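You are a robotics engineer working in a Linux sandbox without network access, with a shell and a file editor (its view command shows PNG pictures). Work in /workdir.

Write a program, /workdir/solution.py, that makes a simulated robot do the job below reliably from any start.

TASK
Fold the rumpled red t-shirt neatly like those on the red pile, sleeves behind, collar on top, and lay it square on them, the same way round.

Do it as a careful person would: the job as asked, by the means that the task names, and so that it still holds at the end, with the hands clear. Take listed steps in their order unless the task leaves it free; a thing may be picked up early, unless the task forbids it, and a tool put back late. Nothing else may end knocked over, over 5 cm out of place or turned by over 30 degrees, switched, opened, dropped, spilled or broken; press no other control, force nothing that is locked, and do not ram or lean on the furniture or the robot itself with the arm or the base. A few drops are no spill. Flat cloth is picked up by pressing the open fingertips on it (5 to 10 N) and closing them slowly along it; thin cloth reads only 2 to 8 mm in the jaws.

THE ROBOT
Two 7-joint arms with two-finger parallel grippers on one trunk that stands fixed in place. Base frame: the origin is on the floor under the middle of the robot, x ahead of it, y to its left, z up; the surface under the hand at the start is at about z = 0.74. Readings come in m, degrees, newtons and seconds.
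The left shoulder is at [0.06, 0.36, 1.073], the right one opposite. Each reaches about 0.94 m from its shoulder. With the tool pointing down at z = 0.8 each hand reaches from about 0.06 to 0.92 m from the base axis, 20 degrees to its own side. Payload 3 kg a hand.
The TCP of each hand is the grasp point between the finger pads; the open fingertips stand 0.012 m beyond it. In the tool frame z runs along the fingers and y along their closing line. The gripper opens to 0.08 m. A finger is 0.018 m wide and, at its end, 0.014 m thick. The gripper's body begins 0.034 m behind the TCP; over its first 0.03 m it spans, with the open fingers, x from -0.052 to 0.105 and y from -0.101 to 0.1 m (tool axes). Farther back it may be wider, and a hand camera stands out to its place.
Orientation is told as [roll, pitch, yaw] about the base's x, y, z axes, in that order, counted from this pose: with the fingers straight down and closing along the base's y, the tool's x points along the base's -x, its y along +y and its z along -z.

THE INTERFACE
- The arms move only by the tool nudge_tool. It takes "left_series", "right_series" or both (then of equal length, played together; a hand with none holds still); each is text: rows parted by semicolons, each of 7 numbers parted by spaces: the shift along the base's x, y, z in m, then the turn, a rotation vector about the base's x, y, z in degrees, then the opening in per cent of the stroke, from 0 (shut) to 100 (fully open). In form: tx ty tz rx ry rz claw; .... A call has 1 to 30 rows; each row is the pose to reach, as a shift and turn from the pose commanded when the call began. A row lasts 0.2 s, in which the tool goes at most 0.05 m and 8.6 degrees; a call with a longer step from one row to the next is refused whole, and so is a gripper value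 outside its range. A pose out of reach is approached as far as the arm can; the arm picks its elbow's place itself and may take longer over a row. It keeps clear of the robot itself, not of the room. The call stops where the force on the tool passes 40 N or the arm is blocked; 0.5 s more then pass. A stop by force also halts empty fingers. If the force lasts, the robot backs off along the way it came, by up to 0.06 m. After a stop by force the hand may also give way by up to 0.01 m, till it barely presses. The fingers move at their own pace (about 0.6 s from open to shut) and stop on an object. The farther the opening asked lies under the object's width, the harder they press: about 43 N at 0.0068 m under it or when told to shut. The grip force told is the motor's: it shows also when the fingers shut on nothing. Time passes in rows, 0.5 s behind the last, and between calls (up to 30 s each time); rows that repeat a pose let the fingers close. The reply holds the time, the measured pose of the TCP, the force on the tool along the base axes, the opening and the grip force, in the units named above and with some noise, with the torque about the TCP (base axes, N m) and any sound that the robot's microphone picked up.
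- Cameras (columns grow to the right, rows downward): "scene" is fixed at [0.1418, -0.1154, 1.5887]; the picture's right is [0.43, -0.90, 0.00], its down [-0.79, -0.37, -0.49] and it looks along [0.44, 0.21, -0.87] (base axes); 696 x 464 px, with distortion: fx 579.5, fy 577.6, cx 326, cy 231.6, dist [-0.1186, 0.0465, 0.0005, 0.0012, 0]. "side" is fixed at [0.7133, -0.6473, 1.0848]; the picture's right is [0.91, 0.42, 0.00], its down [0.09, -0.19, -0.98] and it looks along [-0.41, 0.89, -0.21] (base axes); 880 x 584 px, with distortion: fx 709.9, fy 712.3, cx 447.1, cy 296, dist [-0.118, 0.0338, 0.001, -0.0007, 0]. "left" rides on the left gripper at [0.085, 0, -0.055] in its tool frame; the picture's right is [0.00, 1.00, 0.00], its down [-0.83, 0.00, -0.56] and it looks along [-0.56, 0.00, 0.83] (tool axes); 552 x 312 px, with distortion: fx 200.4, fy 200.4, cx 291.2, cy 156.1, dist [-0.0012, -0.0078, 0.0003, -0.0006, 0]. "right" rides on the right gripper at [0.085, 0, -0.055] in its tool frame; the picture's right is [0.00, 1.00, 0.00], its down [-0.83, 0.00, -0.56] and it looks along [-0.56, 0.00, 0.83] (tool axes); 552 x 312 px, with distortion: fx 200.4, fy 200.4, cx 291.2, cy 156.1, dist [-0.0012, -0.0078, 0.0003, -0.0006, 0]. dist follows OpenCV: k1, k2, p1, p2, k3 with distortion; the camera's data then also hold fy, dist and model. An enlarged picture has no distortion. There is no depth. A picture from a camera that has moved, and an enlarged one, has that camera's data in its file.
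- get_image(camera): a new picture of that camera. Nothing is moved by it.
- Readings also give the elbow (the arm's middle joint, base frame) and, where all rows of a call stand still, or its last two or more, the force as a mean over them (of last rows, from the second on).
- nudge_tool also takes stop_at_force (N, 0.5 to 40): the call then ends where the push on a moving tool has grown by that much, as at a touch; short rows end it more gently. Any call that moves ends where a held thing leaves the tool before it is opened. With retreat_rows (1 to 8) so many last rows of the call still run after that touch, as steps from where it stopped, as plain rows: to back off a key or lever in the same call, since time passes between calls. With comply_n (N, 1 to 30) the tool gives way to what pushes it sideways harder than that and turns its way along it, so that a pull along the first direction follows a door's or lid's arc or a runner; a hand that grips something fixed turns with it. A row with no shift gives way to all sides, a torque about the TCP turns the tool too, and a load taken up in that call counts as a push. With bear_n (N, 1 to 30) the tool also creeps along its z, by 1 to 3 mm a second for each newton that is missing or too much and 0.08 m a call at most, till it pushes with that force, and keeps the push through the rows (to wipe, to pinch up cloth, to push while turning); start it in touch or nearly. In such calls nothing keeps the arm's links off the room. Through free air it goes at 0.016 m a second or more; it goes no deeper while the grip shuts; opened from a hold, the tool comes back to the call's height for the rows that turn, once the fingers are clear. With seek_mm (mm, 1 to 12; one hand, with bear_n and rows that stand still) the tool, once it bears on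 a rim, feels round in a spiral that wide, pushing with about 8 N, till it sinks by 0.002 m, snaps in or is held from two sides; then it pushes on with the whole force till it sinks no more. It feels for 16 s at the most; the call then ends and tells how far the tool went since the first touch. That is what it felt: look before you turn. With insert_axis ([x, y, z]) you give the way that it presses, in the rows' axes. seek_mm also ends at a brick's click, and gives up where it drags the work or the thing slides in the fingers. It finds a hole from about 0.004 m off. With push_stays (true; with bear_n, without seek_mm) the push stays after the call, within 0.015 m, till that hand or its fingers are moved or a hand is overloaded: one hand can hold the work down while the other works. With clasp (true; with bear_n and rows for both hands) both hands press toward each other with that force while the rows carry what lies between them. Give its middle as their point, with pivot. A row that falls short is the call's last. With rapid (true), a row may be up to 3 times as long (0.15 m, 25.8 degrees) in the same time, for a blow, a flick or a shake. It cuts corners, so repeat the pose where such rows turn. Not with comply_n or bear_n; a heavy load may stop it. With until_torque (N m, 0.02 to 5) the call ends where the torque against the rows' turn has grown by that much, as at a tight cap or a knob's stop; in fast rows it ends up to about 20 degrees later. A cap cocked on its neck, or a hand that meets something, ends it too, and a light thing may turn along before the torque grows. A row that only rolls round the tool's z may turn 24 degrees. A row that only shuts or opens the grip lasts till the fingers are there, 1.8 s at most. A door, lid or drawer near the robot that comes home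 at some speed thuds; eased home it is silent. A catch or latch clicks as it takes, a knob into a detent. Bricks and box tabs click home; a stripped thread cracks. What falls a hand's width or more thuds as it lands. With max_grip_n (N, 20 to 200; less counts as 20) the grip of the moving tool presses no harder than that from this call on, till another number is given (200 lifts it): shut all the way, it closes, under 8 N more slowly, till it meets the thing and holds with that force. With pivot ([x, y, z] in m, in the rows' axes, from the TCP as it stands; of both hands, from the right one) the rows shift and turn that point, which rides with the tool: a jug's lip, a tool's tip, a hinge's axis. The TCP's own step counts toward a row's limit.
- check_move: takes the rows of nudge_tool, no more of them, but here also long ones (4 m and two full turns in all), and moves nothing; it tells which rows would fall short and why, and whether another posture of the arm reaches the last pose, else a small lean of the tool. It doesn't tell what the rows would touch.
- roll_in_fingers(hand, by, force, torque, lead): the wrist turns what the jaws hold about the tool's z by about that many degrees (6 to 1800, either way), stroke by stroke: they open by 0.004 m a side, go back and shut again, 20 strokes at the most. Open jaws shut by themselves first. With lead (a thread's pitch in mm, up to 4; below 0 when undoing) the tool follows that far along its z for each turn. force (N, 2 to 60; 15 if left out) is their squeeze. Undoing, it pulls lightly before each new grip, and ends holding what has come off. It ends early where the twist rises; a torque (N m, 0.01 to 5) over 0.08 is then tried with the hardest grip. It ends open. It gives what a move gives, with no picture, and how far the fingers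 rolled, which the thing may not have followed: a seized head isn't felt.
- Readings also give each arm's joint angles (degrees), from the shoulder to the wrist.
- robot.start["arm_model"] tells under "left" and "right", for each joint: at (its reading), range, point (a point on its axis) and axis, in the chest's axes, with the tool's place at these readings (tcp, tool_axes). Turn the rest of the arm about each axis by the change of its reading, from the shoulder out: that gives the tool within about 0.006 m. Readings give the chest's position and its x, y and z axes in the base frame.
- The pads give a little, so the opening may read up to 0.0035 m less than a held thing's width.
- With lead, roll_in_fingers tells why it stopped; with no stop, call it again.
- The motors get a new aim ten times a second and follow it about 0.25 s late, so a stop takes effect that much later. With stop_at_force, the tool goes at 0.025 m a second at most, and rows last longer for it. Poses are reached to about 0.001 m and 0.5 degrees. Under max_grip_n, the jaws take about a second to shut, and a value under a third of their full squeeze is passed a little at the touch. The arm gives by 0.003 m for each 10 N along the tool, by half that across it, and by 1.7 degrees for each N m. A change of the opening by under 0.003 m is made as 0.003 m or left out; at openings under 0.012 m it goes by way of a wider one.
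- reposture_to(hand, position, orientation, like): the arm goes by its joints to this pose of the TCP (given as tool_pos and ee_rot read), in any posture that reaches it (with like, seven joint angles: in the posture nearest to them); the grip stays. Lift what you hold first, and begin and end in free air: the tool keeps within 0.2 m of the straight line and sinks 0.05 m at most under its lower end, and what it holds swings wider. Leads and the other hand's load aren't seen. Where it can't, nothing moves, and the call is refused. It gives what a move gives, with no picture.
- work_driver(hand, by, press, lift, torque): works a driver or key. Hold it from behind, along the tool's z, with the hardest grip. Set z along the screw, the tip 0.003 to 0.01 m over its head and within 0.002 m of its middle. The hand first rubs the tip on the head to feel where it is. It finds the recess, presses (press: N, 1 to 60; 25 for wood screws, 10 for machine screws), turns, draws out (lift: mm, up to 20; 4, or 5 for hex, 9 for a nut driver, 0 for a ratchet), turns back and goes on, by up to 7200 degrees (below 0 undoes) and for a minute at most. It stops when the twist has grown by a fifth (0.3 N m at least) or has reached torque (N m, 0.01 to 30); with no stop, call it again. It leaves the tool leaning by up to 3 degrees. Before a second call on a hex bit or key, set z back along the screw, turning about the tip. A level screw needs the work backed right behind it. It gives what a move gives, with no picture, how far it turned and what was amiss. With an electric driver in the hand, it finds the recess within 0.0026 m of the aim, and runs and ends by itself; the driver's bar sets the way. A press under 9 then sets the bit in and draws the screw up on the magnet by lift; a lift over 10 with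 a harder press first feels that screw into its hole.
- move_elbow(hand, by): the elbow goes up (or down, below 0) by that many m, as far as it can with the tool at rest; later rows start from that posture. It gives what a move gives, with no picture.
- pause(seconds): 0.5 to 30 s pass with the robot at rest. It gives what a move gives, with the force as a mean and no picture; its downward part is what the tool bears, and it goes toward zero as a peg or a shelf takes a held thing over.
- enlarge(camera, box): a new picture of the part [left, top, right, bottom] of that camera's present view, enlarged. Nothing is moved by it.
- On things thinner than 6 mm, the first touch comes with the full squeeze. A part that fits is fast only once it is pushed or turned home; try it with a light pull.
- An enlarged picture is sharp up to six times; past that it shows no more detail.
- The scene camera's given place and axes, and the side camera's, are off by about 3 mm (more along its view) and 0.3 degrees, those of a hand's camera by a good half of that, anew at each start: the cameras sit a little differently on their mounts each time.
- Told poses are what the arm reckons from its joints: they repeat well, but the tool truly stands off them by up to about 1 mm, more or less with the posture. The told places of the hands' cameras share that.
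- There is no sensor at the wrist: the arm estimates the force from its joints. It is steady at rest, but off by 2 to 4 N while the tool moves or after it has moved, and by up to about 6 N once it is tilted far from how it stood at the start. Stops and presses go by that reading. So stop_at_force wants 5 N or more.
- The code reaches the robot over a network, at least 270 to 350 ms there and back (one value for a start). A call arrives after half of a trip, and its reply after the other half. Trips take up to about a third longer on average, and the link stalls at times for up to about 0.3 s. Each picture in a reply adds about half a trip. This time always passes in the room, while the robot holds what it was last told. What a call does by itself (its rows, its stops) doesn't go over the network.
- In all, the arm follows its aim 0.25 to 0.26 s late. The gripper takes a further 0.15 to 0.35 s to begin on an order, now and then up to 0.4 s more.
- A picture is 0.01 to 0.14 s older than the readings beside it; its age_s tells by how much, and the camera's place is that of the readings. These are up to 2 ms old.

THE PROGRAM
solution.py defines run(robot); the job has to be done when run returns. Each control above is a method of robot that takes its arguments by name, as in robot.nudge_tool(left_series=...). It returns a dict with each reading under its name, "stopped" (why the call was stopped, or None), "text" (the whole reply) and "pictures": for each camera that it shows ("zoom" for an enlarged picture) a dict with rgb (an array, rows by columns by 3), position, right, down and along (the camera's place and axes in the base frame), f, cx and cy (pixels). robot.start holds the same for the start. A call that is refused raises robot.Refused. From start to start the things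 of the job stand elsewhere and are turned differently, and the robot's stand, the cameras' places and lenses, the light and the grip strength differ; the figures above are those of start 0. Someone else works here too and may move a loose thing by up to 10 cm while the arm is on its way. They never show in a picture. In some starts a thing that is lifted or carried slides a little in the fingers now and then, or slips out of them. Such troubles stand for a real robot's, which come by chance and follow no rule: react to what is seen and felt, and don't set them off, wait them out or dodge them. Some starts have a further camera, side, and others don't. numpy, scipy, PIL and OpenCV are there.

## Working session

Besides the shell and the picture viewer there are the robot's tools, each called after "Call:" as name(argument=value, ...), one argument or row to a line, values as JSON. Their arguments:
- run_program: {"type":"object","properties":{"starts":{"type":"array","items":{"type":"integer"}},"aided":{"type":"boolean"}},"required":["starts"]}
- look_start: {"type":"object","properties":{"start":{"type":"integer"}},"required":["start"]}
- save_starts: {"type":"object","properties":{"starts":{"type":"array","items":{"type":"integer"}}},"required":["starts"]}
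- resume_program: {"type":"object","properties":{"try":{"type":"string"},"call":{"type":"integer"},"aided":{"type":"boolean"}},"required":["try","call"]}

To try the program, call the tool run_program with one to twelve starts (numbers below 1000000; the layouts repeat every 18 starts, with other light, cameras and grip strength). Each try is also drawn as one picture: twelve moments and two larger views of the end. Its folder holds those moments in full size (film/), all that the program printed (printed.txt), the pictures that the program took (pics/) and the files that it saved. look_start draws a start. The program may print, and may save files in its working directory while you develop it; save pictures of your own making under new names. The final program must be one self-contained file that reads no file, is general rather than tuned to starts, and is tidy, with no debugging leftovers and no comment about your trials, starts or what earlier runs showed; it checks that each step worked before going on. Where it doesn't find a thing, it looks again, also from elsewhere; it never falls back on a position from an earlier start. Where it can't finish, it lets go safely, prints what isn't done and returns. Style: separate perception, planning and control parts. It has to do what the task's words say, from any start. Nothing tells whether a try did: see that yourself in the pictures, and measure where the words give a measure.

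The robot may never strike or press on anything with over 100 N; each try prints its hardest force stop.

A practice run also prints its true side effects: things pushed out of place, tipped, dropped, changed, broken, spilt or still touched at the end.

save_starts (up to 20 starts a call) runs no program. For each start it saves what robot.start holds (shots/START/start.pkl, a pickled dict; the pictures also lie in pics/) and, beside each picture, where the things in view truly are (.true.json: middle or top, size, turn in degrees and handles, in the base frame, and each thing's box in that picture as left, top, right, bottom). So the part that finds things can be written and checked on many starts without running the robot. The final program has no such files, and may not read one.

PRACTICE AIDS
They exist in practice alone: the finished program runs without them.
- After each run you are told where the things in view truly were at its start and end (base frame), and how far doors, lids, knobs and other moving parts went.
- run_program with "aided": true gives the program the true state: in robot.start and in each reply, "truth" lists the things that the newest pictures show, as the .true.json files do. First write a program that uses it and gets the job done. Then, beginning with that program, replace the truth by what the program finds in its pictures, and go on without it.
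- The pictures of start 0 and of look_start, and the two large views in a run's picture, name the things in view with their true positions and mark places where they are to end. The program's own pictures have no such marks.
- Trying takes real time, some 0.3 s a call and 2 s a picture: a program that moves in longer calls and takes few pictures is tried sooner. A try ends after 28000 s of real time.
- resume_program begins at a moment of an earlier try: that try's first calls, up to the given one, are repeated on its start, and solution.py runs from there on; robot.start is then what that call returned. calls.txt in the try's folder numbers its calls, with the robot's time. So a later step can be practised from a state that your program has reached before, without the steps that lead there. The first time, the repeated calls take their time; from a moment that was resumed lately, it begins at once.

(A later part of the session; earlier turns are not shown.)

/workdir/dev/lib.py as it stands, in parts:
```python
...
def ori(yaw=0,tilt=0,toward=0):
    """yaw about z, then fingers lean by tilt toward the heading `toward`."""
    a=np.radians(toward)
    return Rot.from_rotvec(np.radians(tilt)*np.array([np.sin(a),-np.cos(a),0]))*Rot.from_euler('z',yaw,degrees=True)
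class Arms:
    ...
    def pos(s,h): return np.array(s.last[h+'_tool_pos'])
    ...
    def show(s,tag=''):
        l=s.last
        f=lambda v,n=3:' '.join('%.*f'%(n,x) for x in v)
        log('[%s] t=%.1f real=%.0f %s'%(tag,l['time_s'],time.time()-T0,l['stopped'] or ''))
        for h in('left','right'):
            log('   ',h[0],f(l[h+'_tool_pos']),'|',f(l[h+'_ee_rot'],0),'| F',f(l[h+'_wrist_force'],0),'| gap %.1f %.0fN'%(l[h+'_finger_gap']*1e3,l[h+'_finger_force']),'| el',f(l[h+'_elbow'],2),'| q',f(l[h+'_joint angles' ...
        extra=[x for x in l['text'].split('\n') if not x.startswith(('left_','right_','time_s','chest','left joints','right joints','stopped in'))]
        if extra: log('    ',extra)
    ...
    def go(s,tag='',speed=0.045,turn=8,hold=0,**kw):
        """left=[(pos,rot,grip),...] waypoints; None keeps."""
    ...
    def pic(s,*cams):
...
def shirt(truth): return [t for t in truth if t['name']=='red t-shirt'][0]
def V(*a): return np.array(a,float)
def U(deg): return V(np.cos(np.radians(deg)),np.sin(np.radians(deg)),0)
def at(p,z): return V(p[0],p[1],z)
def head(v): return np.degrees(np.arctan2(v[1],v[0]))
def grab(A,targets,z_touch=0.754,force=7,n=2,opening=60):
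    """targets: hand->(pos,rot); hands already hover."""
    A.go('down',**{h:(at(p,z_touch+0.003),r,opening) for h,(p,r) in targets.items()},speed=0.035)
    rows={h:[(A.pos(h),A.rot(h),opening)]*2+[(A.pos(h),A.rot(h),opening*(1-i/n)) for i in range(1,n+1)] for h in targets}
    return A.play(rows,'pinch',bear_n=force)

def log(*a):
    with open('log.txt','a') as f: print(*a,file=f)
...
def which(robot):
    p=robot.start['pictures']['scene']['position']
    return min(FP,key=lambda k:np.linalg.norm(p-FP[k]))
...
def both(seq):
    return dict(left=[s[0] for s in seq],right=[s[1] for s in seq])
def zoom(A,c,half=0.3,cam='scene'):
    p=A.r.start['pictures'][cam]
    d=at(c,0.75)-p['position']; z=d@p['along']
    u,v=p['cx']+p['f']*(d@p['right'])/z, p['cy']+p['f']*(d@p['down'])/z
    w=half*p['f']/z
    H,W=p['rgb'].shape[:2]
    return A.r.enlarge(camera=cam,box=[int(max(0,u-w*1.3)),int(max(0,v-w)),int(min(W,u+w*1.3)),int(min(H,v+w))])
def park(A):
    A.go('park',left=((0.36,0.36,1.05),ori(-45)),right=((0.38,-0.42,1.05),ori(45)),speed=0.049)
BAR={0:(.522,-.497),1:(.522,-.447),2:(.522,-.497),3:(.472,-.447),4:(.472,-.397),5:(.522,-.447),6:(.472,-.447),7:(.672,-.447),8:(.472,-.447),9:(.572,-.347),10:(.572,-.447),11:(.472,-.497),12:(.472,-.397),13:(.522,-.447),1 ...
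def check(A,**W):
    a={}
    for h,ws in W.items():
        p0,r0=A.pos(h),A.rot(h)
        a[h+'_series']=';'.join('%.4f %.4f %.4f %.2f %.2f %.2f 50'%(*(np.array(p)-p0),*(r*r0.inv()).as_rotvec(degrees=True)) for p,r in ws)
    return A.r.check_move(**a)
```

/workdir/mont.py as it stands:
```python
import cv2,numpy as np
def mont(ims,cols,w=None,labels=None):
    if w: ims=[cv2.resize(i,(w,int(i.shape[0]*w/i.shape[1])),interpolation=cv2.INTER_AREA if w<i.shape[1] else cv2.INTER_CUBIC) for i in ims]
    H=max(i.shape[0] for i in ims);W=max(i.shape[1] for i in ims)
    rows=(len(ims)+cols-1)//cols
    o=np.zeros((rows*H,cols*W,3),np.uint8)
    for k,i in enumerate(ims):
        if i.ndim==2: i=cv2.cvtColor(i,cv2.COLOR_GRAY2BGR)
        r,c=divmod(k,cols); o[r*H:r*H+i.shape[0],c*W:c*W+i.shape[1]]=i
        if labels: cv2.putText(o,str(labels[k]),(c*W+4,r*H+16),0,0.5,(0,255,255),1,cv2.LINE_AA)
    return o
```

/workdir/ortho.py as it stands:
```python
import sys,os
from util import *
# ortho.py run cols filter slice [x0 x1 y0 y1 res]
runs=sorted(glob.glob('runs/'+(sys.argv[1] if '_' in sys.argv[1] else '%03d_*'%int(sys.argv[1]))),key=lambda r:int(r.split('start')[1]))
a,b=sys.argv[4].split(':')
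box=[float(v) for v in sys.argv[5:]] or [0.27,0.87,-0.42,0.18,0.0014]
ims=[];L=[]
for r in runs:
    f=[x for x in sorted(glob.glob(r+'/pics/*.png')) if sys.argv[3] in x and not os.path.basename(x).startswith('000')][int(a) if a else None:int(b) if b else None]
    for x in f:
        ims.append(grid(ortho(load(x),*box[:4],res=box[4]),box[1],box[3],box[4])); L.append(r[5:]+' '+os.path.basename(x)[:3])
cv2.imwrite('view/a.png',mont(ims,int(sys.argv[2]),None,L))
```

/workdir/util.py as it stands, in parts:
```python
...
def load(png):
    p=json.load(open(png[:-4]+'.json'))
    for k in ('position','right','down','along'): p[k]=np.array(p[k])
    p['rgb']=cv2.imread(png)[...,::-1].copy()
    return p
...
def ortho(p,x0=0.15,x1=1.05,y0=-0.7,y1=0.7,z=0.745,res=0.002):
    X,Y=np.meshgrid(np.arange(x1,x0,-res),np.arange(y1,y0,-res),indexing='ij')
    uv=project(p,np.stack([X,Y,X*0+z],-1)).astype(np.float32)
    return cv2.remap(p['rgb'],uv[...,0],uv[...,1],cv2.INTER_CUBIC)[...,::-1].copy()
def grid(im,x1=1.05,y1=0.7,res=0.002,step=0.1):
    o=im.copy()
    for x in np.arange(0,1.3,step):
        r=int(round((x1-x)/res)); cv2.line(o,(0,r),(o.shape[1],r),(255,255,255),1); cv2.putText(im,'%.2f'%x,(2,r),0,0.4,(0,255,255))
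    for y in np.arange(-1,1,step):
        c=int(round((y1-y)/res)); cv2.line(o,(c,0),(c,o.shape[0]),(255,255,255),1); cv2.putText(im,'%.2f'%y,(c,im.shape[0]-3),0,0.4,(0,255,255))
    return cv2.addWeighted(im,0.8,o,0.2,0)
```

Call:
run_program(
  starts=[5,1,2,14,13,0],
  aided=true,
)

```text
start 5: the program ran to its end; ended at 14 s after 6 calls; force stops 0; side effects: dyed tee is still touched; picture: runs/009_start5/film.png
truly, at the start (base frame, m): red t-shirt middle [0.579, 0.05, 0.756], its own corners (two of the hem, then the upper outer ends) [[0.513, -0.01, 0.742], [0.697, -0.051, 0.752], [0.663, 0.048, 0.749], [0.585, 0.162, 0.741]], the middle of its top edge [0.669, 0.019, 0.747], 36% lying open; folded red t-shirt middle [0.489, 0.354, 0.77], turned -112.0 degrees; folded red t-shirt middle [0.492, 0.356, 0.75], turned -115.0 degrees; red clamp bar middle [0.522, -0.447, 0.758], turned 0.0 degrees; bar rest middle [0.522, -0.475, 0.746], turned -90.0 degrees; cork strip middle [0.522, -0.503, 0.755], turned 0.0 degrees
truly, at the end (base frame, m): red t-shirt middle [0.65, -0.102, 0.757], its own corners (two of the hem, then the upper outer ends) [[0.554, -0.142, 0.744], [0.687, -0.311, 0.784], [0.737, -0.07, 0.745], [0.632, 0.047, 0.741]], the middle of its top edge [0.742, -0.085, 0.744], 45% lying open; red clamp bar middle [0.522, -0.447, 0.758], turned 0.0 degrees; bar rest middle [0.522, -0.475, 0.746], turned -90.0 degrees; folded red t-shirt middle [0.489, 0.354, 0.77], turned -112.0 degrees; cork strip middle [0.522, -0.503, 0.755], turned 0.0 degrees; folded red t-shirt middle [0.492, 0.356, 0.75], turned -115.0 degrees; rake brush leaflet middle [0.796, -0.68, 0.873], turned -90.0 degrees

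start 1: the program ran to its end; ended at 12 s after 6 calls; force stops 0; side effects: dyed tee is still touched; picture: runs/009_start1/film.png
truly, at the start (base frame, m): red t-shirt middle [0.604, 0.049, 0.756], its own corners (two of the hem, then the upper outer ends) [[0.549, -0.022, 0.742], [0.738, -0.031, 0.752], [0.688, 0.061, 0.749], [0.591, 0.16, 0.741]], the middle of its top edge [0.698, 0.033, 0.747], 36% lying open; folded red t-shirt middle [0.585, 0.383, 0.77], turned -72.0 degrees; red clamp bar middle [0.522, -0.447, 0.758], turned 0.0 degrees; folded red t-shirt middle [0.588, 0.394, 0.75], turned -74.0 degrees; bar rest middle [0.522, -0.475, 0.746], turned -90.0 degrees; cork strip middle [0.522, -0.503, 0.755], turned 0.0 degrees
truly, at the end (base frame, m): red t-shirt middle [0.662, -0.074, 0.758], its own corners (two of the hem, then the upper outer ends) [[0.582, -0.121, 0.743], [0.67, -0.281, 0.774], [0.75, -0.041, 0.745], [0.639, 0.073, 0.741]], the middle of its top edge [0.756, -0.051, 0.744], 39% lying open; red clamp bar middle [0.522, -0.447, 0.758], turned 0.0 degrees; bar rest middle [0.522, -0.475, 0.746], turned -90.0 degrees; cork strip middle [0.522, -0.503, 0.755], turned 0.0 degrees; folded red t-shirt middle [0.585, 0.383, 0.77], turned -72.0 degrees; folded red t-shirt middle [0.588, 0.394, 0.75], turned -74.0 degrees; rake brush leaflet middle [0.796, -0.68, 0.873], turned -90.0 degrees; rake brush paddle middle [0.47, -0.68, 0.764], turned -90.0 degrees

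start 2: the program ran to its end; ended at 55 s after 22 calls; force stops 0; side effects: none; picture: runs/009_start2/film.png
truly, at the start (base frame, m): red t-shirt middle [0.566, -0.026, 0.756], its own corners (two of the hem, then the upper outer ends) [[0.521, -0.103, 0.742], [0.709, -0.089, 0.752], [0.648, -0.004, 0.749], [0.54, 0.083, 0.741]], the middle of its top edge [0.662, -0.03, 0.747], 36% lying open; folded red t-shirt middle [0.608, 0.283, 0.77], turned -114.0 degrees; folded red t-shirt middle [0.611, 0.285, 0.75], turned -116.0 degrees; red clamp bar middle [0.522, -0.497, 0.758], turned 0.0 degrees; bar rest middle [0.522, -0.525, 0.746], turned -90.0 degrees; cork strip middle [0.522, -0.553, 0.755], turned 0.0 degrees
truly, at the end (base frame, m): red t-shirt middle [0.624, -0.086, 0.752], its own corners (two of the hem, then the upper outer ends) [[0.731, -0.017, 0.756], [0.732, -0.237, 0.758], [0.519, -0.191, 0.741], [0.528, 0.033, 0.773]], the middle of its top edge [0.444, -0.086, 0.748], 56% lying open; red clamp bar middle [0.522, -0.497, 0.758], turned 0.0 degrees; bar rest middle [0.522, -0.525, 0.746], turned -90.0 degrees; cork strip middle [0.522, -0.553, 0.755], turned 0.0 degrees; folded red t-shirt middle [0.608, 0.283, 0.77], turned -114.0 degrees; folded red t-shirt middle [0.611, 0.285, 0.75], turned -116.0 degrees

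start 14: the program ran to its end; ended at 14 s after 6 calls; force stops 0; side effects: dyed tee is still touched; picture: runs/009_start14/film.png
truly, at the start (base frame, m): red t-shirt middle [0.569, 0.0, 0.756], its own corners (two of the hem, then the upper outer ends) [[0.498, -0.053, 0.742], [0.678, -0.112, 0.752], [0.653, -0.01, 0.749], [0.586, 0.111, 0.741]], the middle of its top edge [0.656, -0.039, 0.747], 36% lying open; red clamp bar middle [0.522, -0.497, 0.758], turned 0.0 degrees; bar rest middle [0.522, -0.525, 0.746], turned -90.0 degrees; cork strip middle [0.522, -0.553, 0.755], turned 0.0 degrees; folded red t-shirt middle [0.458, 0.338, 0.77], turned -83.0 degrees; folded red t-shirt middle [0.463, 0.347, 0.75], turned -85.0 degrees
truly, at the end (base frame, m): red t-shirt middle [0.639, -0.165, 0.756], its own corners (two of the hem, then the upper outer ends) [[0.533, -0.196, 0.744], [0.672, -0.371, 0.784], [0.727, -0.143, 0.746], [0.63, -0.016, 0.741]], the middle of its top edge [0.732, -0.155, 0.743], 44% lying open; red clamp bar middle [0.522, -0.497, 0.758], turned 0.0 degrees; bar rest middle [0.522, -0.525, 0.746], turned -90.0 degrees; folded red t-shirt middle [0.458, 0.338, 0.77], turned -83.0 degrees; folded red t-shirt middle [0.463, 0.347, 0.75], turned -85.0 degrees; rake brush leaflet middle [0.796, -0.73, 0.873], turned -90.0 degrees

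start 13: the program ran to its end; ended at 11 s after 6 calls; force stops 0; side effects: dyed tee is still touched; picture: runs/009_start13/film.png
truly, at the start (base frame, m): red t-shirt middle [0.604, -0.023, 0.756], its own corners (two of the hem, then the upper outer ends) [[0.527, -0.066, 0.742], [0.696, -0.149, 0.752], [0.686, -0.045, 0.749], [0.636, 0.084, 0.741]], the middle of its top edge [0.685, -0.074, 0.747], 36% lying open; folded red t-shirt middle [0.567, 0.385, 0.77], turned -63.0 degrees; folded red t-shirt middle [0.569, 0.393, 0.75], turned -65.0 degrees; red clamp bar middle [0.522, -0.447, 0.758], turned 0.0 degrees; bar rest middle [0.522, -0.475, 0.746], turned -90.0 degrees; cork strip middle [0.522, -0.503, 0.755], turned 0.0 degrees
truly, at the end (base frame, m): red t-shirt middle [0.645, -0.119, 0.757], its own corners (two of the hem, then the upper outer ends) [[0.552, -0.162, 0.746], [0.67, -0.323, 0.78], [0.732, -0.091, 0.745], [0.624, 0.027, 0.741]], the middle of its top edge [0.737, -0.101, 0.745], 43% lying open; red clamp bar middle [0.522, -0.447, 0.758], turned 0.0 degrees; bar rest middle [0.522, -0.475, 0.746], turned -90.0 degrees; cork strip middle [0.522, -0.503, 0.755], turned 0.0 degrees; folded red t-shirt middle [0.567, 0.385, 0.77], turned -63.0 degrees; folded red t-shirt middle [0.569, 0.393, 0.75], turned -65.0 degrees; rake brush leaflet middle [0.796, -0.68, 0.873], turned -90.0 degrees; rake brush paddle middle [0.47, -0.68, 0.764], turned -90.0 degrees

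start 0: the program ran to its end; ended at 15 s after 6 calls; force stops 0; side effects: dyed tee is still touched; picture: runs/009_start0/film.png
truly, at the start (base frame, m): red t-shirt middle [0.508, -0.002, 0.756], its own corners (two of the hem, then the upper outer ends) [[0.432, -0.047, 0.742], [0.603, -0.126, 0.752], [0.59, -0.022, 0.749], [0.538, 0.106, 0.741]], the middle of its top edge [0.59, -0.051, 0.747], 36% lying open; folded red t-shirt middle [0.606, 0.269, 0.77], turned -88.0 degrees; folded red t-shirt middle [0.612, 0.274, 0.75], turned -90.0 degrees; red clamp bar middle [0.522, -0.497, 0.758], turned 0.0 degrees; bar rest middle [0.522, -0.525, 0.746], turned -90.0 degrees
truly, at the end (base frame, m): red t-shirt middle [0.576, -0.175, 0.756], its own corners (two of the hem, then the upper outer ends) [[0.47, -0.204, 0.746], [0.594, -0.369, 0.781], [0.663, -0.145, 0.746], [0.562, -0.023, 0.741]], the middle of its top edge [0.669, -0.159, 0.744], 46% lying open; red clamp bar middle [0.522, -0.497, 0.758], turned 0.0 degrees; bar rest middle [0.522, -0.525, 0.746], turned -90.0 degrees; cork strip middle [0.522, -0.553, 0.755], turned 0.0 degrees; folded red t-shirt middle [0.606, 0.269, 0.77], turned -88.0 degrees; folded red t-shirt middle [0.612, 0.274, 0.75], turned -90.0 degrees; rake brush leaflet middle [0.796, -0.73, 0.873], turned -90.0 degrees
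```

```bash
cd /workdir; for r in runs/009*; do echo $r; grep -A2 '^\[stretch' $r/log.txt | cut -c1-70|tail -2; grep -E "\['|short" $r/log.txt | cut -c1-150; done; python3 ortho.py 9 3 zoom -1: 0.27 0.87 -0.42 0.18 0.0011
```

```text
runs/009_start0
left hand would fall short: row 1, 2 (row 1: the arm would meet the other arm; short by 0.01 m and 2.0 degrees; no clear posture reaches the last pose
runs/009_start1
left hand would fall short: row 1, 2 (row 1: the arm would meet the other arm; short by 0.078 m and 10.0 degrees; no clear posture reaches the last po
runs/009_start13
left hand would fall short: row 1, 2 (row 1: the arm would meet the other arm; short by 0.076 m and 11.0 degrees; no clear posture reaches the last po
runs/009_start14
left hand would fall short: row 1, 2 (row 1: the arm would meet the other arm; short by 0.005 m and 0.0 degrees; no clear posture reaches the last pos
runs/009_start2
    l 0.382 -0.004 1.167 | 0 -0 -136 | F -0 -8 -2 | gap 4.4 44N | el 0
    r 0.385 -0.235 1.169 | -0 -0 136 | F -1 8 -2 | gap 2.8 44N | el 0.
runs/009_start5
left hand would fall short: row 1, 2 (row 1: the arm would meet the other arm; short by 0.005 m and 0.0 degrees; no clear posture reaches the last pos
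```

View /workdir/view/a.png

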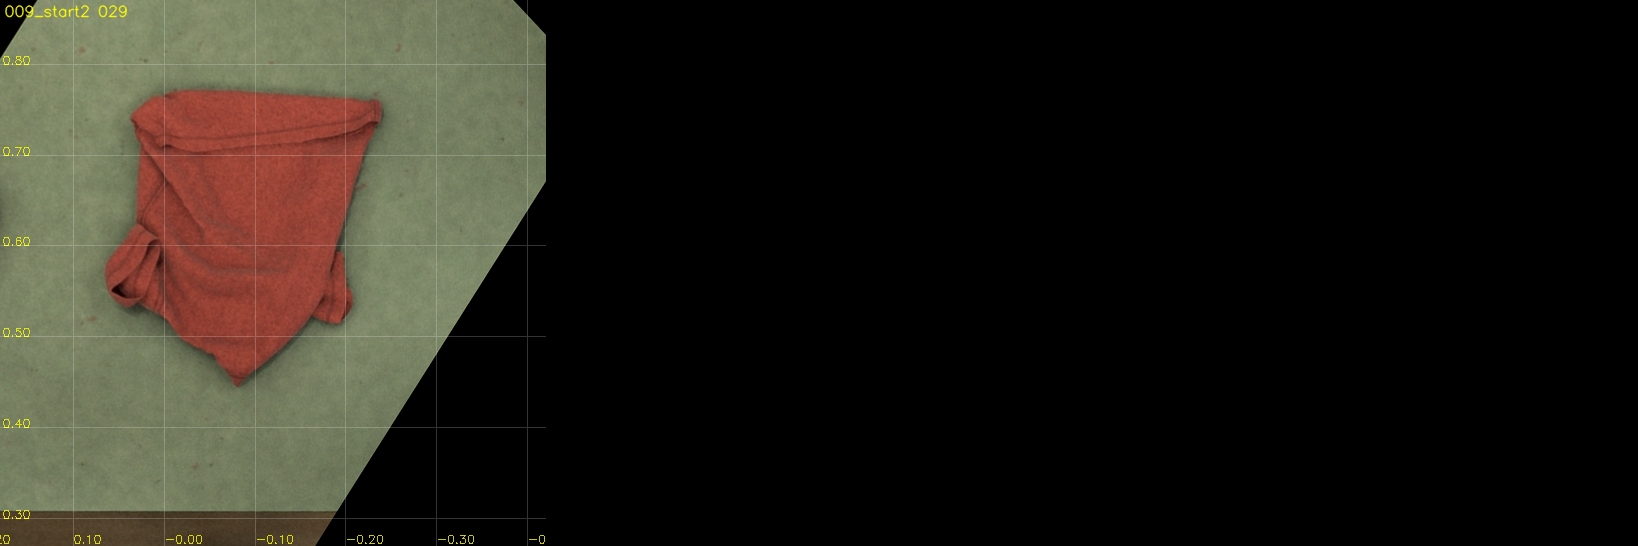

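```bash
cd /workdir; python3 -c "
from util import *
ims=[]
f=sorted(glob.glob(f'runs/009_start2/pics/*.png'))[4:]
ims+=[cv2.imread(x) for x in f[0:4]]
for r in ['009_start5','009_start13']:
    ims+=[cv2.imread(sorted(glob.glob(f'runs/{r}/pics/*.png'))[4])]
cv2.imwrite('view/a.png',mont(ims,3,552))"; grep -A2 '^\[pinch' runs/009_start2/log.txt | cut -c1-80
```

```text
[pinch] t=12.3 real=22 
    l 0.450 0.250 1.000 | 0 -0 -30 | F -0 -0 -1 | gap 43.9 0N | el 0.03 0.36 1.4
    r 0.697 -0.086 0.754 | 0 0 -98 | F -2 1 7 | gap 2.8 44N | el 0.38 -0.39 1.13
--
[pinch] t=29.1 real=123 
    l 0.579 -0.199 0.758 | 0 -0 -101 | F 1 -0 7 | gap 6.7 19N | el 0.30 0.15 1.1
    r 0.680 -0.338 0.782 | -0 0 165 | F 0 2 -0 | gap 2.8 44N | el 0.31 -0.51 1.2
```

View /workdir/view/a.png

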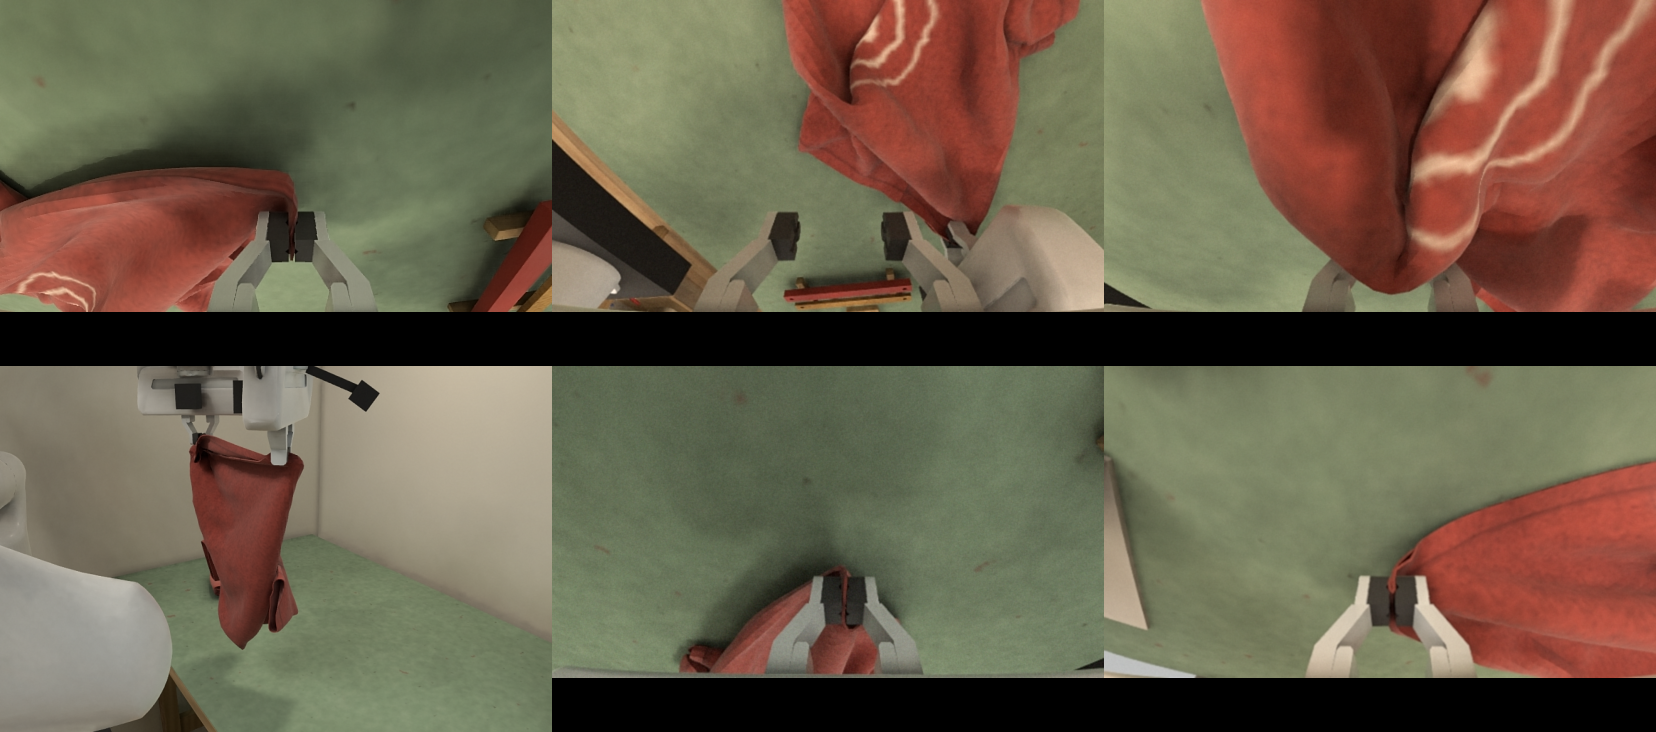

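```bash
cd /workdir; cat >> dev/lib.py <<'E'
HOME={'left':((0.42,0.30,1.02),[5,-25,0,155,0,50,5]),'right':((0.42,-0.33,1.02),[5,-25,0,155,0,50,5])}
def home(A,h):
    A.last=A.r.reposture_to(hand=h,position=list(HOME[h][0]),orientation=[0,0,0],like=HOME[h][1]); A.show('home')
def short(r): return 'out of reach' in r['text'] or 'fall short' in r['text']
def Rz(a): return Rot.from_euler('z',a,degrees=True)
def lean(r,tilt,toward): return ori(0,tilt,toward)*r
E
cat > dev/e7.py <<'E'
def probe(A):
    for name,rl,rr in [('out',ori(-90),ori(90)),('out+lean10',ori(-90,10,-90),ori(90,10,90)),('out+lean20',ori(-90,20,-90),ori(90,20,90))]:
        for (x,y) in [(0.38,-0.1),(0.55,-0.1),(0.72,-0.1)]:
            A.go('z',left=((x,y+0.17,0.85),rl),right=((x,y-0.17,0.85),rr))
            r=A.go('PROBE '+name,left=((x,y+0.04,0.85),rl),right=((x,y-0.04,0.85),rr),speed=0.01)
            log('SEP',name,x,'%.3f'%np.linalg.norm(A.pos('left')-A.pos('right')),np.round(A.last['left_elbow'],2),np.round(A.last['right_elbow'],2))
            A.go('z',left=((x,y+0.2,0.9),rl),right=((x,y-0.2,0.9),rr))
            if abs(A.last['left_joint angles'][2])>45: home(A,'left')
            if abs(A.last['right_joint angles'][2])>45: home(A,'right')
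def run(robot):
    A=Arms(robot); k=which(robot)
    if k==9: return probe(A)
    path={5:[(0.02,-0.04,0.15)],1:[(0.04,-0.08,0.12)],2:[(0,-0.12,0.15)],14:[(0.06,0,0.10),(0,-0.15,0.12)],13:[(0.03,0.02,0.16),(-0.02,-0.15,0.14)],0:[(0.08,-0.03,0.05),(0.04,0.03,0.12),(-0.03,-0.15,0.12)]}[k]
    x0=BAR[k][0]-0.217; yc=-0.10
    t=shirt(robot.start['truth'])
    a,b=np.array(t['own_corners'][:2])
    d=head(b-a)+32.6; rot=d-20
    def spot(c,d,s):
        inw=-s*U(d); body=U(d+90)
        return c+0.011*inw+0.005*body, ori(d+180 if s>0 else d)
    pb,rb=spot(b,d,1)
    A.go('overB',right=[((0.6,-0.2,0.95),ori(100),55),(at(pb,0.84),rb,55)],left=[((0.5,0.25,1.0),ori(-20),55),((0.45,0.25,1.0),ori(-30),55)])
    grab(A,{'right':(pb,rb)},n=1,opening=55)
    W=[(at(pb,0.775),)]+[(at(pb,0.755)+Rz(rot).apply(p),) for p in path]
    W[-1]=(W[-1][0],ori(140,35,80))
    A.go('pull',right=W,speed=0.04)
    A.pic('right')
    t=shirt(A.truth); a,b=np.array(t['own_corners'][:2])
    d=head(b-a)-5
    pa,ra=spot(a,d,-1)
    r=check(A,left=[(at(pa,0.86),ra),(at(pa,0.755),ra)]); log(r['text'])
    if short(r): return
    A.go('lookA',left=[(at(pa,0.85),ra,50)])
    A.pic('left')
    grab(A,{'left':(pa,ra)},n=1,opening=50)
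    A.pic('left')
    if A.last['left_finger_gap']<0.001: return
    def P(x,z,w,tilt=0): return ((x,yc+w/2,z),lean(ori(-90,10,-90),tilt,0)),((x,yc-w/2,z),lean(ori(90,10,90),tilt,0))
    w=0.23
    xs=x0+0.08
    A.go('lift',**both([((A.pos('left')+V(-0.01,0.02,0.15),),(A.pos('right')+V(-0.02,-0.02,0.03),)),P(xs,1.17,w)]))
    A.go('stretch',**both([P(xs,1.17,0.29)]),stop_at_force=5)
    A.pic('side')
    w=np.linalg.norm(A.pos('left')-A.pos('right'))-0.004
    A.go('lay',**both([P(xs-0.03,1.14,w),P(xs+0.02,1.04,w),P(x0+0.36,0.79,w,10),P(x0+0.43,0.765,w,10)]),speed=0.04)
    A.go('open',left=(None,None,40),right=(None,None,40))
    A.go('up',left=(A.pos('left')+V(0,0,0.1),),right=(A.pos('right')+V(0,0,0.1),))
    park(A)
    A.pic('scene')
    zoom(A,V(x0+0.25,yc,0))
E
cat dev/lib.py dev/e7.py > solution.py
```

```text
(no output)
```

Call:
run_program(
  starts=[5,1,2,14,13,0,9],
  aided=true,
)

```text
start 5: the program ran to its end; ended at 14 s after 6 calls; force stops 0; side effects: dyed tee is still touched; picture: runs/010_start5/film.png
truly, at the start (base frame, m): red t-shirt middle [0.579, 0.05, 0.756], its own corners (two of the hem, then the upper outer ends) [[0.513, -0.01, 0.742], [0.697, -0.051, 0.752], [0.663, 0.048, 0.749], [0.585, 0.162, 0.741]], the middle of its top edge [0.669, 0.019, 0.747], 36% lying open; folded red t-shirt middle [0.489, 0.354, 0.77], turned -112.0 degrees; folded red t-shirt middle [0.492, 0.356, 0.75], turned -115.0 degrees; red clamp bar middle [0.522, -0.447, 0.758], turned 0.0 degrees; bar rest middle [0.522, -0.475, 0.746], turned -90.0 degrees; cork strip middle [0.522, -0.503, 0.755], turned 0.0 degrees
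truly, at the end (base frame, m): red t-shirt middle [0.615, 0.018, 0.773], its own corners (two of the hem, then the upper outer ends) [[0.567, -0.073, 0.742], [0.714, -0.101, 0.902], [0.69, 0.048, 0.747], [0.575, 0.141, 0.741]], the middle of its top edge [0.699, 0.027, 0.747], 34% lying open; folded red t-shirt middle [0.489, 0.354, 0.77], turned -112.0 degrees; folded red t-shirt middle [0.492, 0.356, 0.75], turned -115.0 degrees; red clamp bar middle [0.522, -0.447, 0.758], turned 0.0 degrees

start 1: the program ran to its end; ended at 14 s after 6 calls; force stops 0; side effects: dyed tee is still touched; picture: runs/010_start1/film.png
truly, at the start (base frame, m): red t-shirt middle [0.604, 0.049, 0.756], its own corners (two of the hem, then the upper outer ends) [[0.549, -0.022, 0.742], [0.738, -0.031, 0.752], [0.688, 0.061, 0.749], [0.591, 0.16, 0.741]], the middle of its top edge [0.698, 0.033, 0.747], 36% lying open; folded red t-shirt middle [0.585, 0.383, 0.77], turned -72.0 degrees; red clamp bar middle [0.522, -0.447, 0.758], turned 0.0 degrees; folded red t-shirt middle [0.588, 0.394, 0.75], turned -74.0 degrees; bar rest middle [0.522, -0.475, 0.746], turned -90.0 degrees; cork strip middle [0.522, -0.503, 0.755], turned 0.0 degrees
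truly, at the end (base frame, m): red t-shirt middle [0.66, 0.006, 0.767], its own corners (two of the hem, then the upper outer ends) [[0.627, -0.087, 0.745], [0.787, -0.107, 0.863], [0.727, 0.063, 0.746], [0.586, 0.121, 0.741]], the middle of its top edge [0.739, 0.048, 0.747], 37% lying open; folded red t-shirt middle [0.585, 0.383, 0.77], turned -72.0 degrees; folded red t-shirt middle [0.588, 0.394, 0.75], turned -74.0 degrees; red clamp bar middle [0.522, -0.447, 0.758], turned 0.0 degrees

start 2: the program ran to its end; ended at 14 s after 6 calls; force stops 0; side effects: dyed tee is still touched; picture: runs/010_start2/film.png
truly, at the start (base frame, m): red t-shirt middle [0.566, -0.026, 0.756], its own corners (two of the hem, then the upper outer ends) [[0.521, -0.103, 0.742], [0.709, -0.089, 0.752], [0.648, -0.004, 0.749], [0.54, 0.083, 0.741]], the middle of its top edge [0.662, -0.03, 0.747], 36% lying open; folded red t-shirt middle [0.608, 0.283, 0.77], turned -114.0 degrees; folded red t-shirt middle [0.611, 0.285, 0.75], turned -116.0 degrees; red clamp bar middle [0.522, -0.497, 0.758], turned 0.0 degrees; bar rest middle [0.522, -0.525, 0.746], turned -90.0 degrees; cork strip middle [0.522, -0.553, 0.755], turned 0.0 degrees
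truly, at the end (base frame, m): red t-shirt middle [0.63, -0.087, 0.772], its own corners (two of the hem, then the upper outer ends) [[0.61, -0.173, 0.742], [0.74, -0.208, 0.89], [0.689, -0.01, 0.747], [0.541, 0.022, 0.741]], the middle of its top edge [0.704, -0.022, 0.747], 35% lying open; folded red t-shirt middle [0.608, 0.283, 0.77], turned -114.0 degrees; folded red t-shirt middle [0.611, 0.285, 0.75], turned -116.0 degrees

start 14: the program ran to its end; ended at 42 s after 20 calls; force stops 0; side effects: none; picture: runs/010_start14/film.png
truly, at the start (base frame, m): red t-shirt middle [0.569, 0.0, 0.756], its own corners (two of the hem, then the upper outer ends) [[0.498, -0.053, 0.742], [0.678, -0.112, 0.752], [0.653, -0.01, 0.749], [0.586, 0.111, 0.741]], the middle of its top edge [0.656, -0.039, 0.747], 36% lying open; red clamp bar middle [0.522, -0.497, 0.758], turned 0.0 degrees; bar rest middle [0.522, -0.525, 0.746], turned -90.0 degrees; cork strip middle [0.522, -0.553, 0.755], turned 0.0 degrees; folded red t-shirt middle [0.458, 0.338, 0.77], turned -83.0 degrees; folded red t-shirt middle [0.463, 0.347, 0.75], turned -85.0 degrees
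truly, at the end (base frame, m): red t-shirt middle [0.617, -0.051, 0.754], its own corners (two of the hem, then the upper outer ends) [[0.654, -0.037, 0.771], [0.735, -0.229, 0.761], [0.57, -0.146, 0.741], [0.521, 0.113, 0.754]], the middle of its top edge [0.504, -0.054, 0.741], 46% lying open; folded red t-shirt middle [0.458, 0.338, 0.77], turned -83.0 degrees; folded red t-shirt middle [0.463, 0.347, 0.75], turned -85.0 degrees; red clamp bar middle [0.522, -0.497, 0.758], turned 0.0 degrees; bar rest middle [0.522, -0.525, 0.746], turned -90.0 degrees; cork strip middle [0.522, -0.553, 0.755], turned 0.0 degrees

start 13: the program ran to its end; ended at 41 s after 20 calls; force stops 0; side effects: none; picture: runs/010_start13/film.png
truly, at the start (base frame, m): red t-shirt middle [0.604, -0.023, 0.756], its own corners (two of the hem, then the upper outer ends) [[0.527, -0.066, 0.742], [0.696, -0.149, 0.752], [0.686, -0.045, 0.749], [0.636, 0.084, 0.741]], the middle of its top edge [0.685, -0.074, 0.747], 36% lying open; folded red t-shirt middle [0.567, 0.385, 0.77], turned -63.0 degrees; folded red t-shirt middle [0.569, 0.393, 0.75], turned -65.0 degrees; red clamp bar middle [0.522, -0.447, 0.758], turned 0.0 degrees; bar rest middle [0.522, -0.475, 0.746], turned -90.0 degrees; cork strip middle [0.522, -0.503, 0.755], turned 0.0 degrees
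truly, at the end (base frame, m): red t-shirt middle [0.65, -0.009, 0.754], its own corners (two of the hem, then the upper outer ends) [[0.57, -0.052, 0.753], [0.741, -0.2, 0.76], [0.571, -0.021, 0.741], [0.518, 0.109, 0.75]], the middle of its top edge [0.573, 0.009, 0.746], 37% lying open; red clamp bar middle [0.522, -0.447, 0.758], turned 0.0 degrees; cork strip middle [0.522, -0.503, 0.755], turned 0.0 degrees; bar rest middle [0.522, -0.475, 0.746], turned -90.0 degrees; folded red t-shirt middle [0.567, 0.385, 0.77], turned -63.0 degrees; folded red t-shirt middle [0.569, 0.393, 0.75], turned -65.0 degrees; rake brush paddle middle [0.47, -0.68, 0.764], turned -90.0 degrees

start 0: the program ran to its end; ended at 42 s after 20 calls; force stops 0; side effects: none; picture: runs/010_start0/film.png
truly, at the start (base frame, m): red t-shirt middle [0.508, -0.002, 0.756], its own corners (two of the hem, then the upper outer ends) [[0.432, -0.047, 0.742], [0.603, -0.126, 0.752], [0.59, -0.022, 0.749], [0.538, 0.106, 0.741]], the middle of its top edge [0.59, -0.051, 0.747], 36% lying open; folded red t-shirt middle [0.606, 0.269, 0.77], turned -88.0 degrees; folded red t-shirt middle [0.612, 0.274, 0.75], turned -90.0 degrees; red clamp bar middle [0.522, -0.497, 0.758], turned 0.0 degrees; bar rest middle [0.522, -0.525, 0.746], turned -90.0 degrees
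truly, at the end (base frame, m): red t-shirt middle [0.663, -0.007, 0.751], its own corners (two of the hem, then the upper outer ends) [[0.728, 0.016, 0.766], [0.734, -0.207, 0.756], [0.525, -0.084, 0.744], [0.547, 0.124, 0.744]], the middle of its top edge [0.57, 0.022, 0.767], 43% lying open; red clamp bar middle [0.522, -0.497, 0.758], turned 0.0 degrees; bar rest middle [0.522, -0.525, 0.746], turned -90.0 degrees; cork strip middle [0.522, -0.553, 0.755], turned 0.0 degrees; folded red t-shirt middle [0.606, 0.269, 0.77], turned -88.0 degrees; folded red t-shirt middle [0.612, 0.274, 0.75], turned -90.0 degrees

start 9: the program ran to its end; ended at 100 s after 32 calls; force stops 0; side effects: none; picture: runs/010_start9/film.png
truly, at the start (base frame, m): red t-shirt middle [0.552, 0.112, 0.756], its own corners (two of the hem, then the upper outer ends) [[0.492, 0.047, 0.742], [0.679, 0.021, 0.752], [0.637, 0.117, 0.749], [0.549, 0.224, 0.741]], the middle of its top edge [0.645, 0.089, 0.747], 36% lying open; folded red t-shirt middle [0.653, 0.43, 0.77], turned -60.0 degrees; folded red t-shirt middle [0.654, 0.437, 0.75], turned -63.0 degrees; red clamp bar middle [0.572, -0.347, 0.758], turned 0.0 degrees; bar rest middle [0.572, -0.375, 0.746], turned -90.0 degrees; cork strip middle [0.572, -0.403, 0.755], turned 0.0 degrees
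truly, at the end (base frame, m): red t-shirt middle [0.552, 0.112, 0.756], its own corners (two of the hem, then the upper outer ends) [[0.492, 0.047, 0.742], [0.679, 0.021, 0.752], [0.637, 0.117, 0.749], [0.549, 0.224, 0.741]], the middle of its top edge [0.645, 0.089, 0.747], 36% lying open; red clamp bar middle [0.572, -0.347, 0.758], turned 0.0 degrees; bar rest middle [0.572, -0.375, 0.746], turned -90.0 degrees; cork strip middle [0.572, -0.403, 0.755], turned 0.0 degrees; rake brush leaflet middle [0.846, -0.58, 0.873], turned -90.0 degrees; rake brush paddle middle [0.52, -0.58, 0.764], turned -90.0 degrees; folded red t-shirt middle [0.653, 0.43, 0.77], turned -60.0 degrees; folded red t-shirt middle [0.654, 0.437, 0.75], turned -63.0 degrees
```

```bash
cd /workdir; grep SEP runs/010_start9/log.txt; for r in runs/010*; do [ $r = runs/010_start9 ] && continue; echo $r; grep -A2 '^\[stretch' $r/log.txt | cut -c1-70|tail -2; grep -E "\['|short" $r/log.txt | cut -c1-150; done; python3 -c "
from util import *
ims=[];L=[]
for k in [5,1,2,14,13,0]:
    f=sorted(glob.glob(f'runs/010_start{k}/pics/*.png'))[4:]
    if len(f)<6: continue
    ims+=[cv2.imread(f[1])[:,60:500],cv2.imread(f[3])[:,100:800],grid(ortho(load(f[-1]),0.27,0.80,-0.42,0.2,res=0.0014),0.8,0.2,0.0014)];L+=[k]*3
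cv2.imwrite('view/a.png',mont(ims,6,330,L))"
```

```text
SEP out 0.38 0.104 [0.19 0.24 1.35] [ 0.13 -0.31  1.39]
SEP out 0.55 0.109 [0.34 0.34 1.23] [ 0.22 -0.28  1.35]
SEP out 0.72 0.107 [0.37 0.26 1.14] [ 0.35 -0.4   1.22]
SEP out+lean10 0.38 0.086 [0.2  0.26 1.35] [ 0.13 -0.31  1.39]
SEP out+lean10 0.55 0.086 [0.33 0.32 1.26] [ 0.21 -0.25  1.34]
SEP out+lean10 0.72 0.087 [0.38 0.31 1.11] [ 0.32 -0.29  1.26]
SEP out+lean20 0.38 0.080 [0.2  0.26 1.35] [ 0.13 -0.31  1.39]
SEP out+lean20 0.55 0.081 [0.28 0.26 1.3 ] [ 0.23 -0.31  1.35]
SEP out+lean20 0.72 0.081 [0.34 0.25 1.19] [ 0.32 -0.3   1.26]
runs/010_start0
    l 0.381 0.011 1.168 | -0 -11 -91 | F -2 -10 1 | gap 5.0 43N | el 0
    r 0.383 -0.208 1.170 | 0 -11 90 | F 0 13 1 | gap 2.3 43N | el -0.0
runs/010_start1
left hand would fall short: row 1, 2 (row 1: the arm would meet the other arm; short by 0.026 m and 1.0 degrees; another posture of the arm reaches th
runs/010_start13
    l 0.380 0.013 1.166 | -0 -10 -90 | F -0 -11 2 | gap 3.8 42N | el 0
    r 0.384 -0.209 1.170 | -0 -11 90 | F -0 9 0 | gap 2.5 42N | el -0.
runs/010_start14
    l 0.381 0.015 1.168 | -0 -11 -90 | F 0 -10 1 | gap 2.8 26N | el 0.
    r 0.384 -0.213 1.169 | -0 -11 90 | F -4 11 -2 | gap 2.5 26N | el -
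runs/010_start2
left hand would fall short: row 1, 2 (row 1: the arm would meet the other arm; short by 0.026 m and 1.0 degrees; another posture of the arm reaches th
runs/010_start5
left hand would fall short: row 1, 2 (row 1: the arm would meet the other arm; short by 0.031 m and 1.0 degrees; another posture of the arm reaches th
```

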